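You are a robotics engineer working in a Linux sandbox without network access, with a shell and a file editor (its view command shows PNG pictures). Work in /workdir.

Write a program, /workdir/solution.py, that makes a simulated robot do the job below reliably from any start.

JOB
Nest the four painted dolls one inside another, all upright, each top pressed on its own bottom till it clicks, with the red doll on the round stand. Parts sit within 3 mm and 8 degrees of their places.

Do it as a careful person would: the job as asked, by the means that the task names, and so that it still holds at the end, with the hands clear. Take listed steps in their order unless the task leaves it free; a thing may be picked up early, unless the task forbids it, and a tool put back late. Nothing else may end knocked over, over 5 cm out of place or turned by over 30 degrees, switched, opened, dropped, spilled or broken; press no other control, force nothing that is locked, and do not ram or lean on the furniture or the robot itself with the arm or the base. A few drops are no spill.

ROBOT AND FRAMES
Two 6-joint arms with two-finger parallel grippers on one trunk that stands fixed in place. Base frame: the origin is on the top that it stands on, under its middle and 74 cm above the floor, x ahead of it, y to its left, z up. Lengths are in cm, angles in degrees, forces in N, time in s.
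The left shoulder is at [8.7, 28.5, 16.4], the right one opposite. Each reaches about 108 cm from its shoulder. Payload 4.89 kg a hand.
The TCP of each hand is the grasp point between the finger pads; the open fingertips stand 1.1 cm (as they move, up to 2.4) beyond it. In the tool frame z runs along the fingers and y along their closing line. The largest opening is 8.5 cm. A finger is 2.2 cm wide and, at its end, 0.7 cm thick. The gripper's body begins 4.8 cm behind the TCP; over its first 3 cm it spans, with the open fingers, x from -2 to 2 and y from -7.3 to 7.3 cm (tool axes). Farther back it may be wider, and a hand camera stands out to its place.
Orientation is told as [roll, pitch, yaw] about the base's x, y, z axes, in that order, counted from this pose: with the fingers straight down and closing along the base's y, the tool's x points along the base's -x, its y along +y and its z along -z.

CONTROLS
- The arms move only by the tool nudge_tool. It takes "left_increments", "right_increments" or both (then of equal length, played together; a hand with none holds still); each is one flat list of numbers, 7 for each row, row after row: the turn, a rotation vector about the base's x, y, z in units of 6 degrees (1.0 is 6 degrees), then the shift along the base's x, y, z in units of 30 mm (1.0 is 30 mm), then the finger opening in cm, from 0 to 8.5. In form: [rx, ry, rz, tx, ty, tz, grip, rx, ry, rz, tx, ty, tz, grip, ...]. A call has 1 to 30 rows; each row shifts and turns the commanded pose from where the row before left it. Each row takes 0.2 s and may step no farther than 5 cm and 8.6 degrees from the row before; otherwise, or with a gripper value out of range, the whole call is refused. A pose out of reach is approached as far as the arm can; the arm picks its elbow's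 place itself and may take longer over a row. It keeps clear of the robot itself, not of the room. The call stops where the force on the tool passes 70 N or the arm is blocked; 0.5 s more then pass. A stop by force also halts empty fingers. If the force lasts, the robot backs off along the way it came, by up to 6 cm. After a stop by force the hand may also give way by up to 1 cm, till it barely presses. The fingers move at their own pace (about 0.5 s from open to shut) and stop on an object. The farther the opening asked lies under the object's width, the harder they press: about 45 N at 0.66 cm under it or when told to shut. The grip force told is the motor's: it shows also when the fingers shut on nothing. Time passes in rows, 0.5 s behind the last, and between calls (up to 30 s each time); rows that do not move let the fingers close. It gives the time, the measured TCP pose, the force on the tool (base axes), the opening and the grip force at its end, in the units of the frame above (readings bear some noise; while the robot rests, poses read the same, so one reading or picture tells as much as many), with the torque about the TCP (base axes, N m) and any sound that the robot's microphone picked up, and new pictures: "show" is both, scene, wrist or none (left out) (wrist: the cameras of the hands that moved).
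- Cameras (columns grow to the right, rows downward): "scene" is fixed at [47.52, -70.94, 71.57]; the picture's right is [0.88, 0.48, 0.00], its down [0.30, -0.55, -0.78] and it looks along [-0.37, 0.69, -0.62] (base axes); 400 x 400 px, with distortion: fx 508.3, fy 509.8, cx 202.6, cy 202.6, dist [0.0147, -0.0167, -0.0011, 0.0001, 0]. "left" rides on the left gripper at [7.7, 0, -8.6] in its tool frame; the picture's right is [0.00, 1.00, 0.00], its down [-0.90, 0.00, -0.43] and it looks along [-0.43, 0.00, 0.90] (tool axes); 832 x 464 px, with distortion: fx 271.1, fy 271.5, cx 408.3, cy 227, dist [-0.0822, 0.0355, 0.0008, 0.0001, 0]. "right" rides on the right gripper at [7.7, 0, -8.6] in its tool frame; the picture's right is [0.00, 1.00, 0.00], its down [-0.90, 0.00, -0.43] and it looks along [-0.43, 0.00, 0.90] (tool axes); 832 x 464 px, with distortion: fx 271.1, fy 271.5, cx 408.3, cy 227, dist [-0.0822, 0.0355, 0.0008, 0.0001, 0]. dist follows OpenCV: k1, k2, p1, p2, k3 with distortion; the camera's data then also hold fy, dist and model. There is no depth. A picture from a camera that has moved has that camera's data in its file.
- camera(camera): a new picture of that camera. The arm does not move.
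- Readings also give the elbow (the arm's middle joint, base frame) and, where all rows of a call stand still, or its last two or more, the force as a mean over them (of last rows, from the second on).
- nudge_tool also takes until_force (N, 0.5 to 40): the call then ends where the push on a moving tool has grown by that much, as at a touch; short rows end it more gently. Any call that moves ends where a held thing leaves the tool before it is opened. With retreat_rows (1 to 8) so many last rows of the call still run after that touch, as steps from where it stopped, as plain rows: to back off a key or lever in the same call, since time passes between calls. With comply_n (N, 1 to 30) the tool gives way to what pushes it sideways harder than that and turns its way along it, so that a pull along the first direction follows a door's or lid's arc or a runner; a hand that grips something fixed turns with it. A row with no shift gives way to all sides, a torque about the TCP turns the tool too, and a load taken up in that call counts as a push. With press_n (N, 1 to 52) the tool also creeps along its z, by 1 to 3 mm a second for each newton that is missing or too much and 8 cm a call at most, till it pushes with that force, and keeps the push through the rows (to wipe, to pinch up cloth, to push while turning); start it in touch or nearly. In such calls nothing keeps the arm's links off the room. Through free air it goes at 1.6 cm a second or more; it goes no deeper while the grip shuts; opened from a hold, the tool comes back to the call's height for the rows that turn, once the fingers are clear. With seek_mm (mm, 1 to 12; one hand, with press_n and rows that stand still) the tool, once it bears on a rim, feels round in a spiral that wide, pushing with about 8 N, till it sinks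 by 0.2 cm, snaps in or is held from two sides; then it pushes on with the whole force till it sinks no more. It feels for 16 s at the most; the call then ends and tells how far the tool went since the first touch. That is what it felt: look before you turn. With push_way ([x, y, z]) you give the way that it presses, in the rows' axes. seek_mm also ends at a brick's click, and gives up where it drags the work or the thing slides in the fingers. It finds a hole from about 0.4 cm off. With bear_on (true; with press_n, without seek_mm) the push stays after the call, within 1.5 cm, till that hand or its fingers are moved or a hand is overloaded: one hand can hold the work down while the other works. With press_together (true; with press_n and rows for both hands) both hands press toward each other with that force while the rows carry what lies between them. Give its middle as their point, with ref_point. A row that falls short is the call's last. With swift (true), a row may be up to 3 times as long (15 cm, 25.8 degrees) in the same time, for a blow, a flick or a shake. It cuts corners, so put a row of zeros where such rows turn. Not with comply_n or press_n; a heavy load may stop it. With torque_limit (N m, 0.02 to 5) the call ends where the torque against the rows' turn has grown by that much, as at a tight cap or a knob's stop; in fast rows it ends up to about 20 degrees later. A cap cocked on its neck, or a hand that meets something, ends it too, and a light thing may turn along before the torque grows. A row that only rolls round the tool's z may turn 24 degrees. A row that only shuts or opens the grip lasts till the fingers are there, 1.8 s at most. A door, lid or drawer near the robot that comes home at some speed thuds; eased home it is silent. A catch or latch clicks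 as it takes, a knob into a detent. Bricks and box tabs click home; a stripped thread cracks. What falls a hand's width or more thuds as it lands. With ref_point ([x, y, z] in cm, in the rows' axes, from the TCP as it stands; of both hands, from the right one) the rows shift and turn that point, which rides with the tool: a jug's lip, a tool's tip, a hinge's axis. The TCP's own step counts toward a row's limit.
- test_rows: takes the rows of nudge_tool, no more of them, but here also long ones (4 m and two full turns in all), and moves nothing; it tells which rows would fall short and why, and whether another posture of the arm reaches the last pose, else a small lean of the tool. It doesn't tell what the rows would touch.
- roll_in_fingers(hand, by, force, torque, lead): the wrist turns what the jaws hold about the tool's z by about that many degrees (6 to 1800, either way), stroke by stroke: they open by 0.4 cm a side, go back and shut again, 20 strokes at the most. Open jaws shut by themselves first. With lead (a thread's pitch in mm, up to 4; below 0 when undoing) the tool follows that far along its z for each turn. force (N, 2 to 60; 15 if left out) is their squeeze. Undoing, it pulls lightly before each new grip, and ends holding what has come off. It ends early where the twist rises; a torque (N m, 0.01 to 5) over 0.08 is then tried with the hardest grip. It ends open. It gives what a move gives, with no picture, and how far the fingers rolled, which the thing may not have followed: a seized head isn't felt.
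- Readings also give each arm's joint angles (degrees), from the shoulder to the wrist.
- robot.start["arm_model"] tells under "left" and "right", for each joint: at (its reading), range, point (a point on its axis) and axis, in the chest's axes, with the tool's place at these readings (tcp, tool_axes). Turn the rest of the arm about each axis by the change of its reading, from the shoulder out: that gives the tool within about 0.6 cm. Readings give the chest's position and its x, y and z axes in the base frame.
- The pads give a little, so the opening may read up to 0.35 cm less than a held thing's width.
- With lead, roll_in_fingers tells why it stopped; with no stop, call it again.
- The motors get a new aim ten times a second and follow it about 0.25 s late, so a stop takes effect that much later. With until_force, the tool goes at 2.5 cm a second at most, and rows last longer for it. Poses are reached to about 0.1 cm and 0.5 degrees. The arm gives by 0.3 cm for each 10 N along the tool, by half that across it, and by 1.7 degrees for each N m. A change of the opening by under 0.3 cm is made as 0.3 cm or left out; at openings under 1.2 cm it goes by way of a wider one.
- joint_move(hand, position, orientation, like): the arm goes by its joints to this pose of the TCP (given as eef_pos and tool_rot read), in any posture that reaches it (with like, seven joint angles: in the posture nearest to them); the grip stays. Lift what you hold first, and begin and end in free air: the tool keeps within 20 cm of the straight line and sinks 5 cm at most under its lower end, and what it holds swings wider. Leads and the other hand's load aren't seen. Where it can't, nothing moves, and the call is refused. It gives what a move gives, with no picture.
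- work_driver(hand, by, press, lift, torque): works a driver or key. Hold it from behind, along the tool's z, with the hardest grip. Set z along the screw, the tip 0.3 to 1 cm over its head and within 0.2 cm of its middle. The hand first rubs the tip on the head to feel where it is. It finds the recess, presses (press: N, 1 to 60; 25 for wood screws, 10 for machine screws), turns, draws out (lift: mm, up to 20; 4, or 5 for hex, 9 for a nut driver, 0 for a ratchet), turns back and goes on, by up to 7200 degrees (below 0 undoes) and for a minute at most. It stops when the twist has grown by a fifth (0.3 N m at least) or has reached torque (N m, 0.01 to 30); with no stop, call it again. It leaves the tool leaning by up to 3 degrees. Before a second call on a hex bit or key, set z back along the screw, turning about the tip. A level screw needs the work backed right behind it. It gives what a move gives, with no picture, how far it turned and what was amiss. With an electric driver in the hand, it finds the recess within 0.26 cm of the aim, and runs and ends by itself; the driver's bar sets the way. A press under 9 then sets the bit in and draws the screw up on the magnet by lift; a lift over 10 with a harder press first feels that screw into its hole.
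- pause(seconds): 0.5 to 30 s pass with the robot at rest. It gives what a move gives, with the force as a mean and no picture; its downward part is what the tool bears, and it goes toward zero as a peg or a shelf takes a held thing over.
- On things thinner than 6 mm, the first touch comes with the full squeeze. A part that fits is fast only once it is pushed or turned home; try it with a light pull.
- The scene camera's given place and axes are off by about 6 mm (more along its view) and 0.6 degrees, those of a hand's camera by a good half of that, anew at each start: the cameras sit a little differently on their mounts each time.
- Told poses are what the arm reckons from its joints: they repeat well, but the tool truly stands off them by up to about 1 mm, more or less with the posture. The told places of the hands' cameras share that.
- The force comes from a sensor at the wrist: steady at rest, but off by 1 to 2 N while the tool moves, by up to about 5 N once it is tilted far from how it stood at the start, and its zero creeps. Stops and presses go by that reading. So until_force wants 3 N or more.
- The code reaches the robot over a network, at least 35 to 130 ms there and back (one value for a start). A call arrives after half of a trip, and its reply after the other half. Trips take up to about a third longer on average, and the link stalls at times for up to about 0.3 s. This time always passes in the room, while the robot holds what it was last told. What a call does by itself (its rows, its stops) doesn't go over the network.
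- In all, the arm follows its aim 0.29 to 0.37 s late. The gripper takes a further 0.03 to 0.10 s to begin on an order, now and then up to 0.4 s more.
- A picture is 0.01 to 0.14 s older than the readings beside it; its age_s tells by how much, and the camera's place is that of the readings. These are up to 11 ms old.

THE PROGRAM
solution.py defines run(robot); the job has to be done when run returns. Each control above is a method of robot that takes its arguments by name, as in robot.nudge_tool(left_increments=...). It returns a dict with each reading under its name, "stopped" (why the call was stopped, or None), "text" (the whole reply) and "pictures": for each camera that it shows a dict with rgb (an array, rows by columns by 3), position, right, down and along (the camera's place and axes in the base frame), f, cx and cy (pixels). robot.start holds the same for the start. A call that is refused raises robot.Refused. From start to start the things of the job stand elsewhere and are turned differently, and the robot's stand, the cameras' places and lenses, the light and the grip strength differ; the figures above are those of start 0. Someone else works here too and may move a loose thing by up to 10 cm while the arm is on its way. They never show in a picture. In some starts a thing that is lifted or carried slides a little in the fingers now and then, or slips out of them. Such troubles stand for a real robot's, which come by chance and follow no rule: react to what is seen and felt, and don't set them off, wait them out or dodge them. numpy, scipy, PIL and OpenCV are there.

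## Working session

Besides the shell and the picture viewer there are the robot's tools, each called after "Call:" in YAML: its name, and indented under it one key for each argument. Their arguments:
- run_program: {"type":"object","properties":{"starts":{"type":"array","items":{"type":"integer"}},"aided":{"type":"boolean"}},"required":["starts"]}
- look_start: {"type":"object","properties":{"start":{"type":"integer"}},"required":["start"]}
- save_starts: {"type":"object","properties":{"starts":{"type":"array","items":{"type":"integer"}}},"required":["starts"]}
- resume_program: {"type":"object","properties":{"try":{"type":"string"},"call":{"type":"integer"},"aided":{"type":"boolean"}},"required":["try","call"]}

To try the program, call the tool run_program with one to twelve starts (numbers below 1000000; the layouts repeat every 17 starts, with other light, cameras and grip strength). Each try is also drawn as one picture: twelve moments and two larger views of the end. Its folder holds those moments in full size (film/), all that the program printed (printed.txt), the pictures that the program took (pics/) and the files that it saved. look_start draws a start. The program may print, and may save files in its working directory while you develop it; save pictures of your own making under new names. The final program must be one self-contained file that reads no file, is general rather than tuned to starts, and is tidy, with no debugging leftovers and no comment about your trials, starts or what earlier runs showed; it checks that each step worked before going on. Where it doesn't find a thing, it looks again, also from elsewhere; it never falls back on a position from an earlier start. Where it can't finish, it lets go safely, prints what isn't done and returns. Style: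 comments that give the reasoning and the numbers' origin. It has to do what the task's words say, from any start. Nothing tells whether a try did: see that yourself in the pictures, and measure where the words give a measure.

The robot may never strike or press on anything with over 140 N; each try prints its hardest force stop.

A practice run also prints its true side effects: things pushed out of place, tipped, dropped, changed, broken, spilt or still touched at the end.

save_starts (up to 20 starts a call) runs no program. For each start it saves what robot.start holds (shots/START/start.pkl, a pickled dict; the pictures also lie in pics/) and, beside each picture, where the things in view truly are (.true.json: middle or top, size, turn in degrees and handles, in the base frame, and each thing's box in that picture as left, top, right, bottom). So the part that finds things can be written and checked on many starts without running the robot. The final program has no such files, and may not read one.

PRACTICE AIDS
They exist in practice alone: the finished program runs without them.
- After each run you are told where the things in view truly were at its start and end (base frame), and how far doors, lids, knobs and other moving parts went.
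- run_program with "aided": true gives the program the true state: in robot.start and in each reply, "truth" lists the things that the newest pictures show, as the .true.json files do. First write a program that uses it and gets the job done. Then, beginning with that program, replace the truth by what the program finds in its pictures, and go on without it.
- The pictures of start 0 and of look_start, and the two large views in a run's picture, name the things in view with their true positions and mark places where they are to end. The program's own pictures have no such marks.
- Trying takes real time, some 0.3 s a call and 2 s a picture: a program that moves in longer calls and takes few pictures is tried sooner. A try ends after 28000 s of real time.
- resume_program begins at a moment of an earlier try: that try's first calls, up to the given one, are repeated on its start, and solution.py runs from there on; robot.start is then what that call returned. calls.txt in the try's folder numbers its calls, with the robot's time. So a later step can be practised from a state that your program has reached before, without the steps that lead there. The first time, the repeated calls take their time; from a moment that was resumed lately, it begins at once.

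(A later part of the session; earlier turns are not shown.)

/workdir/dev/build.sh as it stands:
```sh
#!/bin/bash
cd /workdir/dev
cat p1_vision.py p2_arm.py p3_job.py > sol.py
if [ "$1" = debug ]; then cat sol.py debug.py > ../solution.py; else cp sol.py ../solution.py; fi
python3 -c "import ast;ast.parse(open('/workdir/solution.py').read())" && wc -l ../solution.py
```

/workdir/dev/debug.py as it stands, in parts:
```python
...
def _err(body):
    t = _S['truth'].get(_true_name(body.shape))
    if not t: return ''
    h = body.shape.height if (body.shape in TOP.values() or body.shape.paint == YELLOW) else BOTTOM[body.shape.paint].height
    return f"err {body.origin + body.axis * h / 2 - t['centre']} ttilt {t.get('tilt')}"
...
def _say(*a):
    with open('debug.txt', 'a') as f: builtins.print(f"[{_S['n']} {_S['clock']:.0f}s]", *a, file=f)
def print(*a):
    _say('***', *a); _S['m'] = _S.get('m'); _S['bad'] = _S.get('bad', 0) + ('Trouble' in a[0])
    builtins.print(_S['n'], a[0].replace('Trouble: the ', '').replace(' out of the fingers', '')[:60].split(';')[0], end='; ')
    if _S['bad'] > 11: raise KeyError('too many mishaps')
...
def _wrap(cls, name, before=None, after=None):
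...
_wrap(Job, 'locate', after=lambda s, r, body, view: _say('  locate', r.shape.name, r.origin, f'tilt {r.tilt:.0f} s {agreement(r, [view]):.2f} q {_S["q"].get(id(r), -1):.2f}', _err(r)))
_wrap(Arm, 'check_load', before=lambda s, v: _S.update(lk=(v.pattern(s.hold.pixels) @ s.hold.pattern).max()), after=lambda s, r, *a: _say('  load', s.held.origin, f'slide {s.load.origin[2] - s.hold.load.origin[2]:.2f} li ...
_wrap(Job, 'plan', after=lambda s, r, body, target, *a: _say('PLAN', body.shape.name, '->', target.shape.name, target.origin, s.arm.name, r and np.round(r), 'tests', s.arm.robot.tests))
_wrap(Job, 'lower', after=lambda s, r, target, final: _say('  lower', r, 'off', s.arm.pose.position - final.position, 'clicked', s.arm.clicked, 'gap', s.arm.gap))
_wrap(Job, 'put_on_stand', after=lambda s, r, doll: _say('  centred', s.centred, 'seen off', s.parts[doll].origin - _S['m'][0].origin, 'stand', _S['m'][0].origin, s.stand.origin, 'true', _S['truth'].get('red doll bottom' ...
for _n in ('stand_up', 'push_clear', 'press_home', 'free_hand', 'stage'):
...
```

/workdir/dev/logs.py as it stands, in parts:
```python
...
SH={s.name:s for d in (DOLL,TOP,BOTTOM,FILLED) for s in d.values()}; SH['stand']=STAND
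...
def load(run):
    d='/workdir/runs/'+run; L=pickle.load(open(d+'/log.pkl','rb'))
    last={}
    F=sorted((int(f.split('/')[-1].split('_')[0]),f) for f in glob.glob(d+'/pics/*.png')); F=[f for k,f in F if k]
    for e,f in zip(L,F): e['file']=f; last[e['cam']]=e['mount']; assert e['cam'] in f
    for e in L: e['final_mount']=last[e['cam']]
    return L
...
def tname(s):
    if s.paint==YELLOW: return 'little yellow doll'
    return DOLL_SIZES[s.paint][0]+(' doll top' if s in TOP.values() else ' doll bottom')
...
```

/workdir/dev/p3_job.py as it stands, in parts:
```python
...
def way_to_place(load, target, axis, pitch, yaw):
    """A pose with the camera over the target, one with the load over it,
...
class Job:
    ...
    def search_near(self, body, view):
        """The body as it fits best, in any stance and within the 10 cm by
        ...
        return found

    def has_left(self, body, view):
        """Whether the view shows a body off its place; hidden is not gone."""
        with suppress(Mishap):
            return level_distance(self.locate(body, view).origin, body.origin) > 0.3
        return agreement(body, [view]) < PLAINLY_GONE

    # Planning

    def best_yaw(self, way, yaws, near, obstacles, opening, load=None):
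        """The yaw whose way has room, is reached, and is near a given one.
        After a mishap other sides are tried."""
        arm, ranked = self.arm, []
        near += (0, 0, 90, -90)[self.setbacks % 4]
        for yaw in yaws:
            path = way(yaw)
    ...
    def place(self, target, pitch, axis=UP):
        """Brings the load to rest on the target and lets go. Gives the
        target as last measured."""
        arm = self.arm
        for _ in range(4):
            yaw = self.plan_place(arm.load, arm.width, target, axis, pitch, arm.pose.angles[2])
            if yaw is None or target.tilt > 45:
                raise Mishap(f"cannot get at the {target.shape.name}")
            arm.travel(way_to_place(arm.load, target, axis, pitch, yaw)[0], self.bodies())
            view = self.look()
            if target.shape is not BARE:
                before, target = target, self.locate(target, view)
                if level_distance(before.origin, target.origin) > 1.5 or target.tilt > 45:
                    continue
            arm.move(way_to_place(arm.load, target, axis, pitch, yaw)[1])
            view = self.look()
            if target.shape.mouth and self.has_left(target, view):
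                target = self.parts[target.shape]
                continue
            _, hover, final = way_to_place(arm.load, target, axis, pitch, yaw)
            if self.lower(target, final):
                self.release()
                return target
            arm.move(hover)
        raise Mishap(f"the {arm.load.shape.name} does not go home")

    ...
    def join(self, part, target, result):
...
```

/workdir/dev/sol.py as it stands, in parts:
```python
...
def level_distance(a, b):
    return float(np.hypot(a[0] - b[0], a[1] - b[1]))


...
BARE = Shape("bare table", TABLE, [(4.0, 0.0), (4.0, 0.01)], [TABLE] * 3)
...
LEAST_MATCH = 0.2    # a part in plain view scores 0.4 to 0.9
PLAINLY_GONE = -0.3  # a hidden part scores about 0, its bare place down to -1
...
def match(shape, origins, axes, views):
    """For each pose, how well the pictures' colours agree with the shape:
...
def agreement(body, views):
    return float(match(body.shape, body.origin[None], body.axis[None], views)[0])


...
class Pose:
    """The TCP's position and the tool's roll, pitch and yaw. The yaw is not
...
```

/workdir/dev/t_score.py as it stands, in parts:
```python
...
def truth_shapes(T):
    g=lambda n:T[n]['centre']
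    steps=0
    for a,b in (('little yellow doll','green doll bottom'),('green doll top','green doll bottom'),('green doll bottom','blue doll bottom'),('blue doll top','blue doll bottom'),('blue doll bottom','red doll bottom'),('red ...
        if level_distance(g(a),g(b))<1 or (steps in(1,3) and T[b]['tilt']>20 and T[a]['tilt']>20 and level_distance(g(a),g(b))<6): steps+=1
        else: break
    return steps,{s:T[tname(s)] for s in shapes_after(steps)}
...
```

View /workdir/runs/016_start9/film.png

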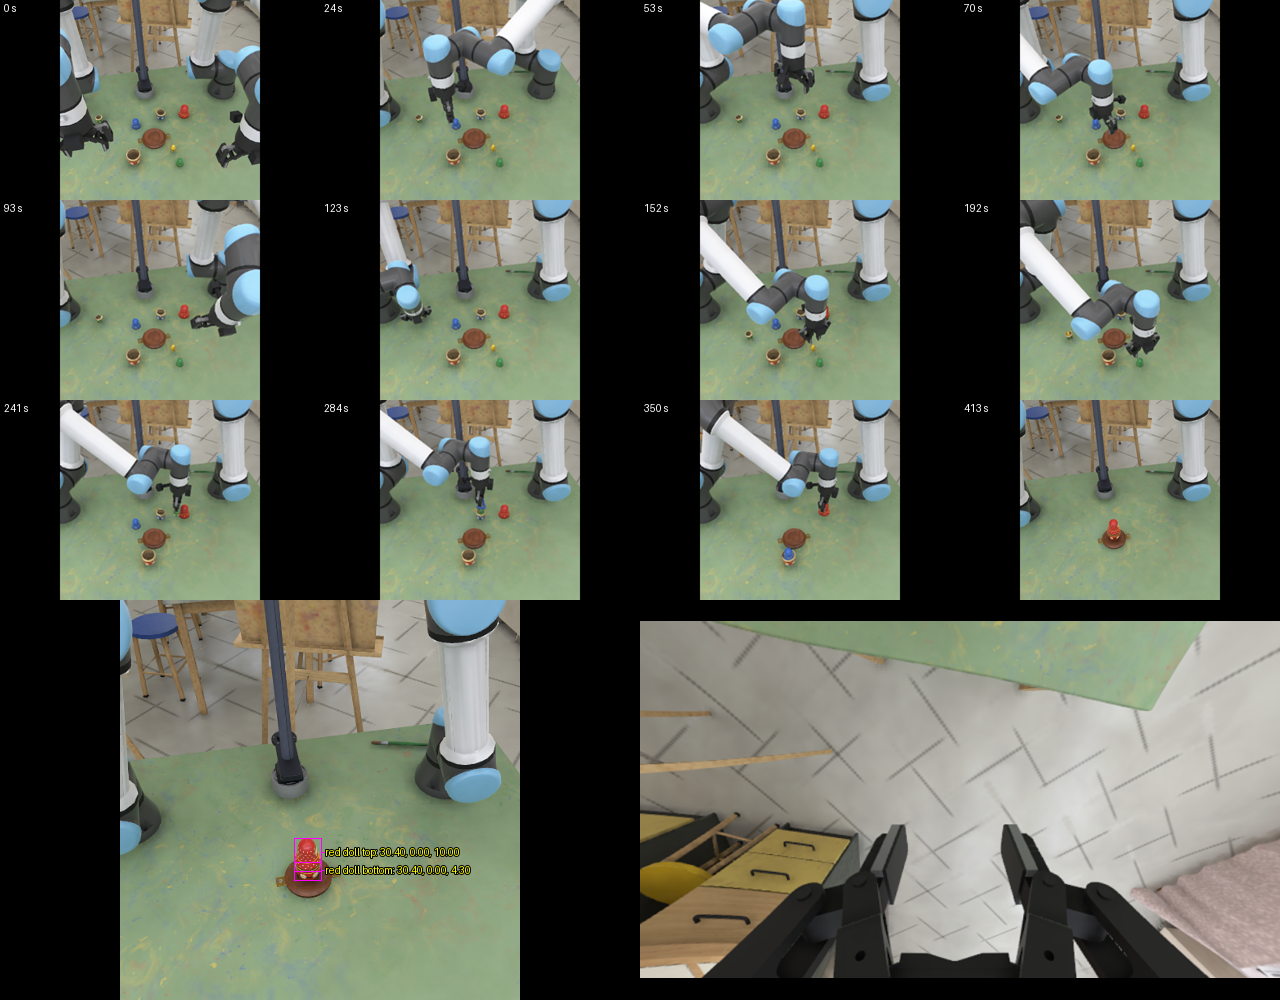

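```bash
cd /workdir/dev; cat > t_inner.py <<'EOF'
from logs import *
import sys
P=[('little yellow doll','green doll bottom'),('green doll bottom','blue doll bottom'),('blue doll bottom','red doll bottom')]
for r in sys.argv[1:]:
    L=load(r); print(r)
    for a,b in P:
        s=[]
        for e in L:
            T=e['truth']; 
            A=T.get(a) or T.get(a.replace('bottom','top')); B=T.get(b) or T.get(b.replace('bottom','top'))
            if A and B:
                d=np.array(A['centre'])-B['centre']
                if np.hypot(*d[:2])<0.8 and not (e['load'] and tname(SH[e['load'][0]])==a): s.append(f"{e['n']}:({d[0]:.1f},{d[1]:.1f},t{A['tilt']})")
        print('  ',a,' '.join(s))
EOF
python3 t_inner.py 016_start9 016_start5 016_start2 016_start6 016_start8 016_start11 016_start12 016_start14 016_start16
```

```text
016_start9
   little yellow doll 232:(0.3,-0.1,t0) 240:(0.3,-0.1,t0) 244:(0.3,-0.1,t0) 248:(0.3,-0.1,t0) 257:(0.3,-0.1,t0) 260:(0.3,-0.1,t0) 267:(0.2,-0.1,t0) 274:(0.2,-0.1,t0) 278:(0.2,-0.1,t0) 282:(0.2,-0.1,t0) 291:(0.2,0.2,t0) 294:(0.2,0.2,t1) 304:(0.1,0.1,t0) 312:(0.1,0.1,t0) 316:(0.1,0.1,t0) 321:(0.1,0.1,t0) 330:(0.1,0.1,t0) 333:(0.1,0.1,t0) 343:(0.2,0.1,t0) 350:(0.2,0.1,t0) 354:(0.2,0.1,t0) 358:(0.2,0.1,t0) 366:(0.1,0.1,t0) 369:(0.2,0.1,t0) 378:(0.2,0.1,t0) 386:(0.2,0.1,t0) 390:(0.2,0.1,t0) 395:(0.2,0.1,t0) 403:(0.2,0.1,t0) 406:(0.2,0.1,t0) 415:(0.2,0.2,t0) 422:(0.2,0.2,t0) 426:(0.2,0.2,t0) 431:(0.2,0.1,t0) 439:(0.2,0.1,t0) 442:(0.2,0.1,t0) 455:(0.2,0.1,t0)
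   green doll bottom 304:(0.1,0.2,t0) 312:(0.1,0.2,t0) 316:(0.1,0.2,t0) 321:(0.1,0.2,t0) 330:(0.1,0.2,t0) 333:(0.1,0.2,t0) 343:(0.1,0.2,t0) 350:(0.1,0.2,t0) 354:(0.1,0.2,t0) 358:(0.1,0.2,t0) 366:(0.1,0.2,t0) 369:(0.1,0.2,t0) 378:(0.1,0.2,t0) 386:(0.1,0.2,t0) 390:(0.1,0.2,t0) 395:(0.1,0.2,t0) 403:(0.1,0.2,t0) 406:(0.1,0.2,t0) 415:(0.1,0.2,t0) 422:(0.1,0.2,t0) 426:(0.1,0.2,t0) 431:(0.1,0.2,t0) 439:(0.2,0.2,t0) 442:(0.1,0.2,t0) 455:(0.1,0.2,t0)
   blue doll bottom 378:(0.1,0.1,t0) 386:(0.1,0.1,t0) 390:(0.1,0.1,t0) 395:(0.1,0.1,t0) 403:(0.1,0.1,t0) 406:(0.1,0.1,t0) 415:(0.1,0.1,t0) 422:(0.1,0.1,t0) 426:(0.1,0.1,t0) 431:(0.0,0.1,t0) 439:(0.0,0.1,t0) 442:(0.0,0.1,t0) 455:(0.1,0.1,t0)
016_start5
   little yellow doll 228:(0.1,0.0,t0) 236:(0.1,0.0,t0) 240:(0.1,0.0,t0) 247:(0.1,0.0,t0) 254:(0.1,0.0,t0) 257:(0.1,0.0,t0) 264:(0.1,0.0,t0) 271:(0.1,0.0,t0) 275:(0.1,0.0,t0) 282:(0.2,0.0,t0) 290:(0.1,0.0,t0) 293:(0.1,0.1,t1) 300:(0.1,0.0,t0) 308:(0.1,0.0,t0) 312:(0.1,0.0,t0) 316:(0.1,0.0,t0) 323:(0.1,0.0,t0) 326:(0.1,0.0,t0) 334:(0.1,0.1,t0) 341:(0.1,0.1,t0) 345:(0.1,0.1,t0) 350:(0.1,0.0,t0) 358:(0.1,0.0,t0) 361:(0.1,0.1,t1) 372:(0.1,0.0,t0) 380:(0.1,0.0,t0) 384:(0.1,0.0,t0) 389:(0.1,0.0,t0) 397:(0.1,0.0,t0) 400:(0.1,0.0,t0) 409:(0.1,0.0,t0) 416:(0.1,0.0,t0) 420:(0.1,0.0,t0) 424:(0.1,0.1,t0) 432:(0.1,0.0,t0) 435:(0.1,0.1,t0) 443:(0.1,0.0,t0) 450:(0.1,0.0,t0) 454:(0.1,0.0,t0) 458:(0.1,0.0,t0) 466:(0.1,0.1,t0) 469:(0.1,0.1,t0) 479:(0.1,0.1,t0)
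   green doll bottom 300:(0.1,0.0,t0) 308:(0.1,0.0,t0) 312:(0.1,0.0,t0) 316:(0.1,0.0,t0) 323:(0.1,0.0,t0) 326:(0.1,0.0,t0) 334:(0.0,0.0,t0) 341:(0.0,0.0,t0) 345:(0.0,0.0,t0) 350:(0.1,0.0,t0) 358:(0.1,0.1,t0) 361:(0.1,0.0,t1) 372:(0.1,0.0,t0) 380:(0.1,0.0,t0) 384:(0.1,0.0,t0) 389:(0.1,0.0,t0) 397:(0.1,0.0,t0) 400:(0.1,0.0,t0) 409:(0.0,0.1,t0) 416:(0.0,0.1,t0) 420:(0.0,0.1,t0) 424:(0.1,0.0,t0) 432:(0.0,0.1,t0) 435:(0.0,0.0,t0) 443:(0.1,0.1,t0) 450:(0.1,0.1,t0) 454:(0.1,0.1,t0) 458:(0.1,0.1,t0) 466:(0.1,0.0,t0) 469:(0.1,0.0,t0) 479:(0.0,0.0,t0)
   blue doll bottom 372:(0.0,0.0,t0) 380:(0.0,0.0,t0) 384:(0.0,0.0,t0) 389:(0.0,0.0,t0) 397:(0.0,0.0,t0) 400:(0.0,0.0,t0) 409:(0.0,-0.1,t0) 416:(0.0,-0.1,t0) 420:(0.0,-0.1,t0) 424:(0.0,0.0,t0) 432:(0.0,-0.1,t0) 435:(0.1,0.0,t0) 443:(0.0,-0.1,t0) 450:(0.0,-0.1,t0) 454:(0.0,-0.1,t0) 458:(0.0,-0.1,t0) 466:(0.0,0.0,t0) 469:(0.0,0.0,t0) 479:(0.1,0.0,t0)
016_start2
   little yellow doll 132:(0.0,-0.2,t0) 140:(0.0,-0.2,t0) 144:(0.0,-0.2,t0) 149:(0.0,-0.2,t0) 156:(0.0,-0.2,t0) 159:(0.0,-0.2,t0) 166:(0.1,-0.2,t0) 173:(0.1,-0.2,t0) 177:(0.1,-0.2,t0) 181:(0.1,-0.2,t1) 189:(0.1,-0.2,t1) 192:(0.1,-0.1,t1) 199:(0.1,-0.2,t0) 207:(0.1,-0.2,t0) 211:(0.1,-0.2,t0) 215:(0.1,-0.2,t0) 223:(0.1,-0.2,t0) 226:(0.1,-0.2,t0) 233:(0.1,-0.2,t0) 240:(0.1,-0.2,t0) 244:(0.1,-0.2,t0) 248:(0.1,-0.2,t0) 257:(0.2,-0.1,t1) 260:(0.2,-0.1,t0) 267:(0.1,-0.2,t0) 394:(0.1,-0.2,t0) 398:(0.1,-0.2,t0) 405:(0.1,-0.2,t0) 413:(0.1,-0.2,t0) 416:(0.1,-0.2,t0) 427:(0.1,-0.2,t0) 435:(0.1,-0.2,t0) 439:(0.1,-0.2,t0) 444:(0.1,-0.2,t0) 451:(0.1,-0.2,t0) 454:(0.1,-0.2,t0) 461:(0.1,-0.2,t0) 468:(0.1,-0.2,t0) 472:(0.1,-0.2,t0) 479:(0.1,-0.2,t0) 487:(0.1,-0.2,t0) 490:(0.1,-0.2,t0) 497:(0.1,-0.2,t0)
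   green doll bottom 199:(0.1,-0.1,t0) 207:(0.1,-0.1,t0) 211:(0.1,-0.1,t0) 215:(0.1,-0.1,t0) 223:(0.1,-0.1,t0) 226:(0.1,-0.1,t0) 233:(0.1,-0.1,t0) 240:(0.1,-0.1,t0) 244:(0.1,-0.1,t0) 248:(0.1,-0.1,t0) 257:(0.1,-0.1,t1) 260:(0.1,-0.2,t0) 267:(0.1,-0.1,t0) 394:(0.1,-0.1,t0) 398:(0.1,-0.1,t0) 405:(0.1,-0.1,t0) 413:(0.1,-0.1,t0) 416:(0.1,-0.1,t0) 427:(0.1,-0.1,t0) 435:(0.1,-0.1,t0) 439:(0.1,-0.1,t0) 444:(0.1,-0.1,t0) 451:(0.1,-0.1,t0) 454:(0.1,-0.1,t0) 461:(0.1,-0.1,t0) 468:(0.1,-0.1,t0) 472:(0.1,-0.1,t0) 479:(0.1,-0.1,t0) 487:(0.1,-0.1,t0) 490:(0.1,-0.1,t0) 497:(0.1,-0.1,t0)
   blue doll bottom 267:(0.0,-0.2,t0) 394:(0.0,-0.2,t0) 398:(0.0,-0.2,t0) 405:(0.0,-0.2,t0) 413:(0.0,-0.2,t0) 416:(0.0,-0.2,t0) 427:(0.0,-0.2,t0) 435:(0.0,-0.2,t0) 439:(0.0,-0.2,t0) 444:(0.0,-0.2,t0) 451:(0.0,-0.2,t0) 454:(0.0,-0.2,t0) 461:(0.0,-0.2,t0) 468:(0.0,-0.2,t0) 472:(0.0,-0.2,t0) 479:(0.0,-0.1,t0) 487:(-0.1,-0.2,t0) 490:(-0.1,-0.2,t0) 497:(-0.1,-0.2,t0)
016_start6
   little yellow doll 134:(0.1,-0.1,t0) 142:(0.1,-0.1,t0) 146:(0.1,-0.1,t0) 151:(0.1,-0.1,t0) 159:(0.1,-0.1,t0) 162:(0.1,-0.1,t0) 170:(0.1,0.0,t0) 178:(0.1,0.0,t0) 182:(0.1,0.0,t0) 186:(0.1,0.0,t0) 194:(0.1,0.0,t0) 197:(0.1,-0.1,t0) 207:(0.1,-0.1,t0) 215:(0.1,-0.1,t0) 219:(0.1,-0.1,t0) 225:(0.1,-0.1,t0) 234:(0.1,-0.1,t0) 237:(0.1,-0.1,t0) 246:(0.1,-0.1,t0) 253:(0.1,-0.1,t0) 257:(0.1,-0.1,t0) 261:(0.2,-0.1,t0) 269:(0.1,-0.1,t0) 272:(0.2,0.0,t0) 280:(0.1,-0.1,t0) 415:(0.1,-0.1,t0) 419:(0.1,-0.1,t0) 423:(0.1,-0.1,t0) 430:(0.1,-0.1,t0) 433:(0.1,-0.1,t0) 442:(0.1,-0.1,t0) 450:(0.1,-0.1,t0) 454:(0.1,-0.1,t0) 458:(0.1,-0.1,t0) 466:(0.1,-0.1,t0) 469:(0.1,-0.1,t0) 479:(0.2,-0.1,t0) 486:(0.2,-0.1,t0) 490:(0.2,-0.1,t0) 495:(0.2,-0.1,t0) 503:(0.1,-0.1,t0) 506:(0.1,0.0,t1) 514:(0.1,-0.1,t0)
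   green doll bottom 207:(0.0,-0.1,t0) 215:(0.0,-0.1,t0) 219:(0.0,-0.1,t0) 225:(0.0,-0.1,t0) 234:(0.0,-0.1,t0) 237:(0.0,-0.1,t0) 246:(0.0,-0.1,t0) 253:(0.0,-0.1,t0) 257:(0.0,-0.1,t0) 261:(0.0,-0.1,t0) 269:(0.0,-0.1,t0) 272:(0.0,-0.1,t0) 280:(0.0,-0.1,t0) 415:(0.0,-0.1,t0) 419:(0.0,-0.1,t0) 423:(0.0,-0.1,t0) 430:(0.0,-0.1,t0) 433:(0.0,-0.1,t0) 442:(0.0,-0.1,t0) 450:(0.0,-0.1,t0) 454:(0.0,-0.1,t0) 458:(0.0,-0.1,t0) 466:(0.0,-0.1,t0) 469:(0.0,-0.1,t0) 479:(0.0,-0.1,t0) 486:(0.0,-0.1,t0) 490:(0.0,-0.1,t0) 495:(0.0,-0.1,t0) 503:(0.1,-0.1,t0) 506:(0.1,-0.2,t1) 514:(0.0,-0.1,t0)
   blue doll bottom 280:(0.0,0.0,t0) 415:(0.0,0.0,t0) 419:(0.0,0.0,t0) 423:(0.0,0.0,t0) 430:(0.0,0.0,t0) 433:(0.0,0.0,t0) 442:(0.0,0.0,t0) 450:(0.0,0.0,t0) 454:(0.0,0.0,t0) 458:(0.0,0.0,t0) 466:(0.0,0.0,t0) 469:(0.0,0.0,t0) 479:(0.0,0.0,t0) 486:(0.0,0.0,t0) 490:(0.0,0.0,t0) 495:(0.0,0.0,t0) 503:(-0.1,-0.1,t0) 506:(-0.1,0.0,t1) 514:(0.0,0.0,t0)
016_start8
   little yellow doll 136:(0.2,-0.1,t0) 144:(0.2,-0.1,t0) 148:(0.2,-0.1,t0) 153:(0.2,-0.1,t0) 161:(0.2,-0.1,t0) 164:(0.2,-0.1,t0) 172:(0.2,-0.1,t0) 179:(0.2,-0.1,t0) 183:(0.2,-0.1,t0) 189:(0.2,-0.1,t0) 196:(0.3,0.0,t0) 199:(0.2,0.0,t0) 206:(0.2,0.0,t0) 214:(0.2,0.0,t0) 218:(0.2,0.0,t0) 225:(0.2,0.0,t0) 233:(0.2,0.0,t0) 236:(0.2,0.0,t0) 248:(0.3,-0.1,t0) 255:(0.3,-0.1,t0) 259:(0.3,-0.1,t0) 264:(0.3,-0.1,t1) 271:(0.2,-0.1,t1) 274:(0.3,-0.1,t1) 284:(0.2,-0.1,t0) 292:(0.2,-0.1,t0) 296:(0.2,-0.1,t0) 301:(0.2,-0.1,t0) 309:(0.2,-0.1,t0) 312:(0.2,-0.1,t0) 319:(0.2,-0.1,t0) 326:(0.2,-0.1,t0) 330:(0.2,-0.1,t0) 336:(0.2,-0.1,t0) 344:(0.2,-0.2,t0) 347:(0.2,-0.2,t0) 355:(0.2,-0.1,t0) 362:(0.2,-0.1,t0) 366:(0.2,-0.1,t0) 371:(0.2,-0.1,t0) 379:(0.2,-0.2,t0) 382:(0.2,-0.1,t0) 390:(0.2,-0.1,t0)
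   green doll bottom 206:(0.1,-0.1,t0) 214:(0.1,-0.1,t0) 218:(0.1,-0.1,t0) 225:(0.1,-0.1,t0) 233:(0.1,-0.1,t0) 236:(0.1,-0.1,t0) 248:(0.1,0.0,t0) 255:(0.1,0.0,t0) 259:(0.1,0.0,t0) 264:(0.1,0.0,t1) 271:(0.1,-0.1,t1) 274:(0.1,-0.1,t1) 284:(0.1,-0.1,t0) 292:(0.1,-0.1,t0) 296:(0.1,-0.1,t0) 301:(0.1,-0.1,t0) 309:(0.1,-0.1,t0) 312:(0.1,-0.1,t0) 319:(0.1,0.0,t0) 326:(0.1,0.0,t0) 330:(0.1,0.0,t0) 336:(0.1,-0.1,t0) 344:(0.1,0.0,t0) 347:(0.1,0.0,t0) 355:(0.1,-0.1,t0) 362:(0.1,-0.1,t0) 366:(0.1,-0.1,t0) 371:(0.1,-0.1,t0) 379:(0.1,0.0,t0) 382:(0.1,-0.1,t0) 390:(0.1,-0.1,t0)
   blue doll bottom 284:(0.1,-0.1,t0) 292:(0.1,-0.1,t0) 296:(0.1,-0.1,t0) 301:(0.1,-0.1,t0) 309:(0.1,-0.1,t0) 312:(0.1,-0.1,t0) 319:(0.1,-0.2,t0) 326:(0.1,-0.2,t0) 330:(0.1,-0.2,t0) 336:(0.1,-0.1,t0) 344:(0.1,-0.2,t0) 347:(0.1,-0.1,t0) 355:(0.1,-0.1,t0) 362:(0.1,-0.1,t0) 366:(0.1,-0.1,t0) 371:(0.1,-0.1,t0) 379:(0.1,-0.2,t0) 382:(0.1,-0.1,t0) 390:(0.1,-0.1,t0)
016_start11
   little yellow doll 128:(0.1,-0.1,t0) 136:(0.1,-0.1,t0) 140:(0.1,-0.1,t0) 144:(0.1,-0.1,t0) 152:(0.1,-0.1,t0) 155:(0.1,-0.1,t0) 163:(0.1,-0.2,t0) 170:(0.1,-0.2,t0) 174:(0.1,-0.2,t0) 178:(0.1,-0.1,t0) 186:(0.1,-0.1,t0) 189:(0.1,-0.1,t0) 196:(0.1,-0.1,t0) 204:(0.1,-0.1,t0) 208:(0.1,-0.1,t0) 215:(0.1,-0.1,t0) 223:(0.1,-0.1,t0) 226:(0.1,-0.1,t0) 236:(0.1,-0.1,t0) 243:(0.1,-0.1,t0) 247:(0.1,-0.1,t0) 252:(0.1,-0.1,t0) 260:(0.2,-0.1,t0) 263:(0.2,-0.1,t0) 275:(0.1,-0.1,t0) 283:(0.1,-0.1,t0) 287:(0.1,-0.1,t0) 291:(0.1,-0.1,t0) 298:(0.1,-0.1,t0) 301:(0.1,-0.1,t0) 308:(0.1,-0.1,t0) 315:(0.1,-0.1,t0) 319:(0.1,-0.1,t0) 323:(0.1,-0.1,t0) 331:(0.1,-0.1,t1) 334:(0.1,-0.1,t0) 345:(0.1,-0.1,t0) 352:(0.1,-0.1,t0) 356:(0.1,-0.1,t0) 362:(0.1,-0.1,t0) 370:(0.1,-0.1,t0) 373:(0.1,-0.1,t0) 380:(0.1,-0.2,t0) 387:(0.1,-0.2,t0) 391:(0.1,-0.2,t0) 398:(0.1,-0.1,t0) 406:(0.1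,-0.1,t1) 409:(0.1,-0.1,t1) 419:(0.1,-0.1,t0)
   green doll bottom 196:(0.0,0.0,t0) 204:(0.0,0.0,t0) 208:(0.0,0.0,t0) 215:(0.0,0.0,t0) 223:(0.0,0.0,t0) 226:(0.0,0.0,t0) 236:(0.0,-0.1,t0) 243:(0.0,-0.1,t0) 247:(0.0,-0.1,t0) 252:(0.0,-0.1,t0) 260:(0.0,0.0,t0) 263:(0.0,0.0,t0) 275:(0.1,0.0,t0) 283:(0.1,0.0,t0) 287:(0.1,0.0,t0) 291:(0.1,0.0,t0) 298:(0.1,0.0,t0) 301:(0.1,0.0,t0) 308:(0.1,0.0,t0) 315:(0.1,0.0,t0) 319:(0.1,0.0,t0) 323:(0.1,0.0,t0) 331:(0.0,0.0,t1) 334:(0.1,0.0,t0) 345:(0.0,-0.1,t0) 352:(0.0,-0.1,t0) 356:(0.0,-0.1,t0) 362:(0.1,-0.1,t0) 370:(0.1,0.0,t0) 373:(0.1,0.0,t0) 380:(0.1,0.0,t0) 387:(0.1,0.0,t0) 391:(0.1,0.0,t0) 398:(0.1,-0.1,t0) 406:(0.1,0.0,t1) 409:(0.1,0.0,t1) 419:(0.1,0.0,t0)
   blue doll bottom 275:(0.0,0.0,t0) 283:(0.0,0.0,t0) 287:(0.0,0.0,t0) 291:(0.0,0.0,t0) 298:(0.0,0.0,t0) 301:(0.0,0.0,t0) 308:(0.0,0.0,t0) 315:(0.0,0.0,t0) 319:(0.0,0.0,t0) 323:(0.0,0.0,t0) 331:(0.1,0.0,t1) 334:(0.0,0.0,t0) 345:(0.1,0.1,t0) 352:(0.1,0.1,t0) 356:(0.1,0.1,t0) 362:(0.0,0.1,t0) 370:(0.0,0.0,t0) 373:(0.0,0.1,t0) 380:(0.0,0.1,t0) 387:(0.0,0.1,t0) 391:(0.0,0.1,t0) 398:(0.0,0.1,t0) 406:(0.0,0.0,t1) 409:(0.0,0.0,t1) 419:(0.0,0.0,t0)
016_start12
   little yellow doll 133:(-0.1,0.0,t0) 141:(-0.1,0.0,t0) 145:(-0.1,0.0,t0) 151:(-0.1,0.0,t0) 160:(-0.1,0.0,t0) 163:(-0.1,0.0,t0) 176:(-0.1,0.1,t0) 183:(-0.1,0.1,t0) 187:(-0.1,0.1,t0) 192:(-0.1,0.0,t1) 200:(0.0,0.0,t1) 203:(0.0,0.0,t1) 210:(0.0,0.0,t0) 218:(0.0,0.0,t0) 222:(0.0,0.0,t0) 227:(0.0,0.0,t0) 235:(0.0,0.0,t0) 238:(0.0,0.0,t0) 248:(-0.1,0.0,t0) 255:(-0.1,0.0,t0) 259:(-0.1,0.0,t0) 264:(-0.1,0.0,t1) 272:(-0.1,0.0,t1) 275:(0.0,0.0,t0) 283:(-0.1,0.0,t0) 291:(-0.1,0.0,t0) 295:(-0.1,0.0,t0) 300:(-0.1,0.0,t0) 308:(-0.1,0.0,t0) 311:(-0.1,0.0,t0) 323:(0.0,0.0,t0) 330:(0.0,0.0,t0) 334:(0.0,0.0,t0) 341:(0.0,0.0,t0) 349:(0.0,0.0,t0) 352:(-0.1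,0.0,t0) 359:(0.0,0.0,t0)
   green doll bottom 210:(-0.1,-0.1,t0) 218:(-0.1,-0.1,t0) 222:(-0.1,-0.1,t0) 227:(-0.1,-0.1,t0) 235:(-0.1,-0.1,t0) 238:(-0.1,-0.1,t0) 248:(0.0,0.0,t0) 255:(0.0,0.0,t0) 259:(0.0,0.0,t0) 264:(-0.1,-0.1,t1) 272:(-0.1,-0.1,t1) 275:(-0.1,-0.1,t0) 283:(0.0,-0.1,t0) 291:(0.0,-0.1,t0) 295:(0.0,-0.1,t0) 300:(0.0,-0.1,t0) 308:(0.0,-0.1,t0) 311:(0.0,-0.1,t0) 323:(-0.1,-0.1,t0) 330:(-0.1,-0.1,t0) 334:(-0.1,-0.1,t0) 341:(-0.1,-0.1,t0) 349:(-0.1,-0.1,t0) 352:(-0.1,-0.1,t0) 359:(-0.1,-0.1,t0)
   blue doll bottom 283:(-0.1,0.0,t0) 291:(-0.1,0.0,t0) 295:(-0.1,0.0,t0) 300:(-0.1,0.0,t0) 308:(-0.1,0.0,t0) 311:(-0.1,0.0,t0) 323:(0.0,0.0,t0) 330:(0.0,0.0,t0) 334:(0.0,0.0,t0) 341:(0.0,0.0,t0) 349:(0.0,0.0,t0) 352:(0.0,0.0,t0) 359:(0.0,0.0,t0)
016_start14
   little yellow doll 132:(0.1,-0.1,t0) 141:(0.1,-0.1,t0) 145:(0.1,-0.1,t0) 150:(0.1,-0.1,t0) 160:(0.1,-0.1,t0) 163:(0.1,-0.1,t0) 171:(0.1,-0.1,t0) 178:(0.1,-0.1,t0) 182:(0.1,-0.1,t0) 186:(0.1,-0.1,t0) 194:(0.1,-0.1,t0) 197:(0.1,-0.1,t0) 207:(0.0,-0.1,t0) 215:(0.0,-0.1,t0) 219:(0.0,-0.1,t0) 226:(0.0,-0.1,t0) 234:(0.0,-0.1,t0) 237:(0.0,-0.1,t0) 249:(0.1,-0.1,t0) 256:(0.1,-0.1,t0) 260:(0.1,-0.1,t0) 264:(0.1,-0.1,t0) 271:(0.1,-0.1,t0) 274:(0.0,-0.1,t0) 284:(0.1,-0.2,t0) 416:(0.1,-0.2,t0) 420:(0.1,-0.2,t0) 426:(0.1,-0.2,t0) 434:(0.1,-0.2,t0) 437:(0.1,-0.2,t0) 444:(0.1,-0.2,t0) 452:(0.1,-0.2,t0) 456:(0.1,-0.2,t0) 463:(0.1,-0.2,t0) 470:(0.1,-0.2,t0) 473:(0.1,-0.2,t0) 482:(0.1,-0.2,t0) 490:(0.1,-0.2,t0) 494:(0.1,-0.2,t0) 501:(0.1,-0.2,t0) 509:(0.1,-0.2,t0) 512:(0.1,-0.2,t0) 519:(0.1,-0.1,t0)
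   green doll bottom 207:(0.1,-0.1,t0) 215:(0.1,-0.1,t0) 219:(0.1,-0.1,t0) 226:(0.1,-0.1,t0) 234:(0.1,-0.1,t0) 237:(0.1,-0.1,t0) 249:(0.1,-0.1,t0) 256:(0.1,-0.1,t0) 260:(0.1,-0.1,t0) 264:(0.1,0.0,t0) 271:(0.1,-0.1,t0) 274:(0.1,-0.1,t0) 284:(0.1,0.0,t0) 416:(0.1,0.0,t0) 420:(0.1,0.0,t0) 426:(0.1,0.0,t0) 434:(0.1,0.0,t0) 437:(0.1,0.0,t0) 444:(0.1,0.0,t0) 452:(0.1,0.0,t0) 456:(0.1,0.0,t0) 463:(0.1,0.0,t0) 470:(0.1,0.0,t0) 473:(0.1,0.0,t0) 482:(0.1,0.0,t0) 490:(0.1,0.0,t0) 494:(0.1,0.0,t0) 501:(0.1,0.0,t0) 509:(0.0,0.0,t0) 512:(0.1,0.0,t0) 519:(0.1,-0.1,t0)
   blue doll bottom 284:(0.0,-0.1,t0) 416:(0.0,-0.1,t0) 420:(0.0,-0.1,t0) 426:(0.0,-0.1,t0) 434:(0.0,-0.1,t0) 437:(0.0,-0.1,t0) 444:(0.0,-0.1,t0) 452:(0.0,-0.1,t0) 456:(0.0,-0.1,t0) 463:(0.0,-0.1,t0) 470:(0.0,-0.1,t0) 473:(0.0,-0.1,t0) 482:(0.0,-0.1,t0) 490:(0.0,-0.1,t0) 494:(0.0,-0.1,t0) 501:(0.0,-0.1,t0) 509:(0.0,-0.1,t0) 512:(0.0,-0.1,t0) 519:(0.0,0.0,t0)
016_start16
   little yellow doll 132:(0.1,-0.1,t0) 140:(0.1,-0.1,t0) 144:(0.1,-0.1,t0) 148:(0.1,-0.1,t0) 157:(0.1,-0.1,t0) 160:(0.1,-0.1,t0) 167:(0.0,0.0,t0) 174:(0.0,0.0,t0) 178:(0.0,0.0,t0) 182:(0.1,0.0,t1) 190:(0.1,-0.1,t1) 193:(0.1,0.0,t1) 201:(0.0,-0.1,t0) 209:(0.0,-0.1,t0) 213:(0.0,-0.1,t0) 218:(0.0,-0.1,t0) 226:(0.0,-0.1,t0) 229:(0.0,-0.1,t0) 237:(0.1,0.0,t0) 244:(0.1,0.0,t0) 248:(0.1,0.0,t0) 255:(0.1,0.0,t0) 263:(0.0,0.0,t0) 266:(0.0,-0.1,t0) 276:(0.1,0.0,t0) 284:(0.1,0.0,t0) 288:(0.1,0.0,t0) 297:(0.1,0.0,t0) 301:(0.1,0.0,t0) 306:(0.1,0.0,t0) 319:(0.1,0.0,t0) 324:(0.1,0.0,t0) 333:(0.1,0.0,t0) 338:(0.1,0.0,t0) 346:(0.1,0.0,t0) 350:(0.1,0.0,t0) 356:(0.1,0.0,t0) 364:(0.1,0.0,t0) 367:(0.1,0.0,t0) 378:(0.0,0.0,t0) 385:(0.0,0.0,t0) 389:(0.0,0.0,t0) 393:(0.0,0.0,t0) 401:(0.0,0.0,t0) 404:(0.1,-0.1,t0) 414:(0.0,0.0,t0)
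   green doll bottom 201:(0.0,0.0,t0) 209:(0.0,0.0,t0) 213:(0.0,0.0,t0) 218:(0.0,0.0,t0) 226:(0.0,0.0,t0) 229:(0.0,0.0,t0) 237:(0.0,-0.1,t0) 244:(0.0,-0.1,t0) 248:(0.0,-0.1,t0) 255:(-0.1,-0.1,t0) 263:(0.0,-0.1,t0) 266:(0.0,0.0,t0) 276:(0.0,-0.1,t0) 284:(0.0,-0.1,t0) 288:(0.0,-0.1,t0) 297:(0.0,-0.1,t0) 301:(0.0,-0.1,t0) 306:(0.0,-0.1,t0) 319:(0.0,-0.1,t0) 324:(0.0,-0.1,t0) 333:(0.0,-0.1,t0) 338:(0.0,-0.1,t0) 346:(0.0,-0.1,t0) 350:(0.0,-0.1,t0) 356:(0.0,-0.1,t0) 364:(0.0,-0.1,t0) 367:(0.0,-0.1,t0) 378:(0.0,-0.1,t0) 385:(0.0,-0.1,t0) 389:(0.0,-0.1,t0) 393:(0.0,-0.1,t0) 401:(0.1,-0.1,t0) 404:(0.0,0.0,t0) 414:(0.1,0.0,t0)
   blue doll bottom 276:(0.1,0.0,t0) 284:(0.1,0.0,t0) 288:(0.1,0.0,t0) 297:(0.1,0.0,t0) 301:(0.1,0.0,t0) 306:(0.1,0.0,t0) 319:(0.1,0.0,t0) 324:(0.1,0.0,t0) 333:(0.1,0.0,t0) 338:(0.1,0.0,t0) 346:(0.1,0.0,t0) 350:(0.1,0.0,t0) 356:(0.1,0.0,t0) 364:(0.1,0.0,t0) 367:(0.1,0.0,t0) 378:(0.1,0.0,t0) 385:(0.1,0.0,t0) 389:(0.1,0.0,t0) 393:(0.1,0.0,t0) 401:(0.0,0.0,t0) 404:(0.0,0.0,t0) 414:(0.0,-0.1,t0)
```

```bash
cd /workdir/dev; cat > t_bias.py <<'EOF'
from logs import *
import re,sys,os
num=lambda s:np.array([float(x) for x in s.split()])
S={}
for r in sorted(os.listdir('../runs')):
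    if not any(r.startswith(a) for a in sys.argv[1:]): continue
    L={e['n']:e for e in pickle.load(open(f'../runs/{r}/log.pkl','rb'))}
    P=None
    for l in open(f'../runs/{r}/debug.txt'):
        m=re.match(r'\[(\d+) \d+s\]\s+(load|locate [a-z ]+?) \[([^\]]*)\].*err \[([^\]]*)\]',l)
        if m and int(m[1]) in L:
            e=L[int(m[1])]; P=Pose(*e['pose'])
            if abs(P.angles[1])>5: continue
            o=num(m[3]); err=num(m[4]); d=level_distance(o,P.position)
            if np.abs(err[:2]).max()>0.4: continue
            k=m[2] if m[2]=='load' else ('look' if d>4 else 'hover') if e['load'] else ('closed' if any(abs(e['gap']-w)<0.2 for w in(1.47,2.35,3.28,4.18)) and P.position[2]<o[2]+10 else 'open-high' if P.position[2]>SH[m[2][7:]].height+4 else 'open-low')
            S.setdefault((k,e['cam']),[]).append(np.r_[(err@P.axes)[:2],err[:2]])
        m=re.match(r'\[(\d+) \d+s\]\s+lower True off \[([^\]]*)\] clicked (\w+)',l)
        if m and abs(P.angles[1])<5: S.setdefault(('lower'+m[3],e['cam']),[]).append(np.r_[(num(m[2])@P.axes)[:2],num(m[2])[:2]])
np.set_printoptions(precision=3)
for k in sorted(S): a=np.array(S[k]); print(k,len(a),'tool',a.mean(0)[:2],a.std(0)[:2],'base',a.mean(0)[2:],a.std(0)[2:])
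EOF
python3 t_bias.py 016
```

```text
('closed', 'left') 56 tool [0.055 0.043] [0.052 0.059] base [-0.011  0.035] [0.084 0.051]
('closed', 'right') 17 tool [ 0.051 -0.035] [0.031 0.036] base [-0.029 -0.049] [0.04  0.035]
('hover', 'left') 46 tool [0.025 0.013] [0.053 0.046] base [-0.003  0.018] [0.057 0.047]
('hover', 'right') 13 tool [ 0.008 -0.034] [0.052 0.023] base [ 0.008 -0.036] [0.051 0.022]
('load', 'left') 113 tool [0.055 0.04 ] [0.063 0.05 ] base [-0.007  0.034] [0.08  0.058]
('load', 'right') 34 tool [ 0.055 -0.035] [0.051 0.037] base [-0.035 -0.048] [0.061 0.031]
('look', 'left') 47 tool [-0.05   0.019] [0.047 0.051] base [ 0.035 -0.023] [0.053 0.056]
('look', 'right') 13 tool [-0.048 -0.027] [0.028 0.024] base [ 0.052 -0.003] [0.032 0.025]
('lowerFalse', 'left') 34 tool [-0.012  0.008] [0.032 0.042] base [ 0.015 -0.013] [0.03  0.041]
('lowerFalse', 'right') 10 tool [-0.031  0.009] [0.05  0.022] base [0.019 0.025] [0.05  0.024]
('lowerTrue', 'left') 23 tool [-0.003  0.003] [0.037 0.036] base [ 0.007 -0.001] [0.032 0.041]
('lowerTrue', 'right') 7 tool [ 0.009 -0.006] [0.034 0.022] base [-0.003 -0.009] [0.024 0.033]
('open-high', 'left') 118 tool [0.024 0.017] [0.046 0.045] base [0.005 0.021] [0.053 0.042]
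('open-high', 'right') 34 tool [ 0.03  -0.026] [0.04  0.031] base [-0.015 -0.029] [0.04  0.038]
('open-low', 'left') 64 tool [0.057 0.047] [0.043 0.048] base [-0.002  0.045] [0.07  0.051]
('open-low', 'right') 17 tool [ 0.067 -0.036] [0.039 0.03 ] base [-0.039 -0.053] [0.046 0.042]
```

```bash
cd /workdir/dev; python3 - <<'EOF'
p=open('p3_job.py').read()
old=p[p.index("    def has_left(self"):p.index("    # Planning")]
new='''    def confirm(self, body, view):
        """The body as a second view has it, or None if that shows it off its
        place. Hidden is not gone."""
        seen = self.search_near(body, view)
        if not seen:
            return body if agreement(body, [view]) > PLAINLY_GONE else None
        if level_distance(seen.origin, body.origin) > 0.3:
            return None
        return seen if agreement(seen, [view]) > LEAST_MATCH else body

'''
p=p.replace(old,new)
old=p[p.index("            if target.shape.mouth and self.has_left"):p.index("            _, hover, final = way_to_place(arm.load")]
new='''            if target.shape is not BARE:
                # From here the target shares the camera's errors with the load.
                seen = self.confirm(target, view)
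                if not seen:
                    continue
                target = seen
'''
p=p.replace(old,new)
open('p3_job.py','w').write(p)
d=open('debug.py').read()
d=d.replace("_wrap(Arm, 'check_load'","_wrap(Job, 'confirm', after=lambda s, r, body, view: _say('  locate', r.shape.name, r.origin, f'confirm s {agreement(r, [view]):.2f} q {_S[\"q\"].get(id(r), -1):.2f} d {(r.origin - body.origin)[:2]}', _err(r)) if r else _say('  NOT CONFIRMED', body.shape.name))\n_wrap(Arm, 'check_load'")
open('debug.py','w').write(d)
EOF
./build.sh debug
```

```text
1700 ../solution.py
```

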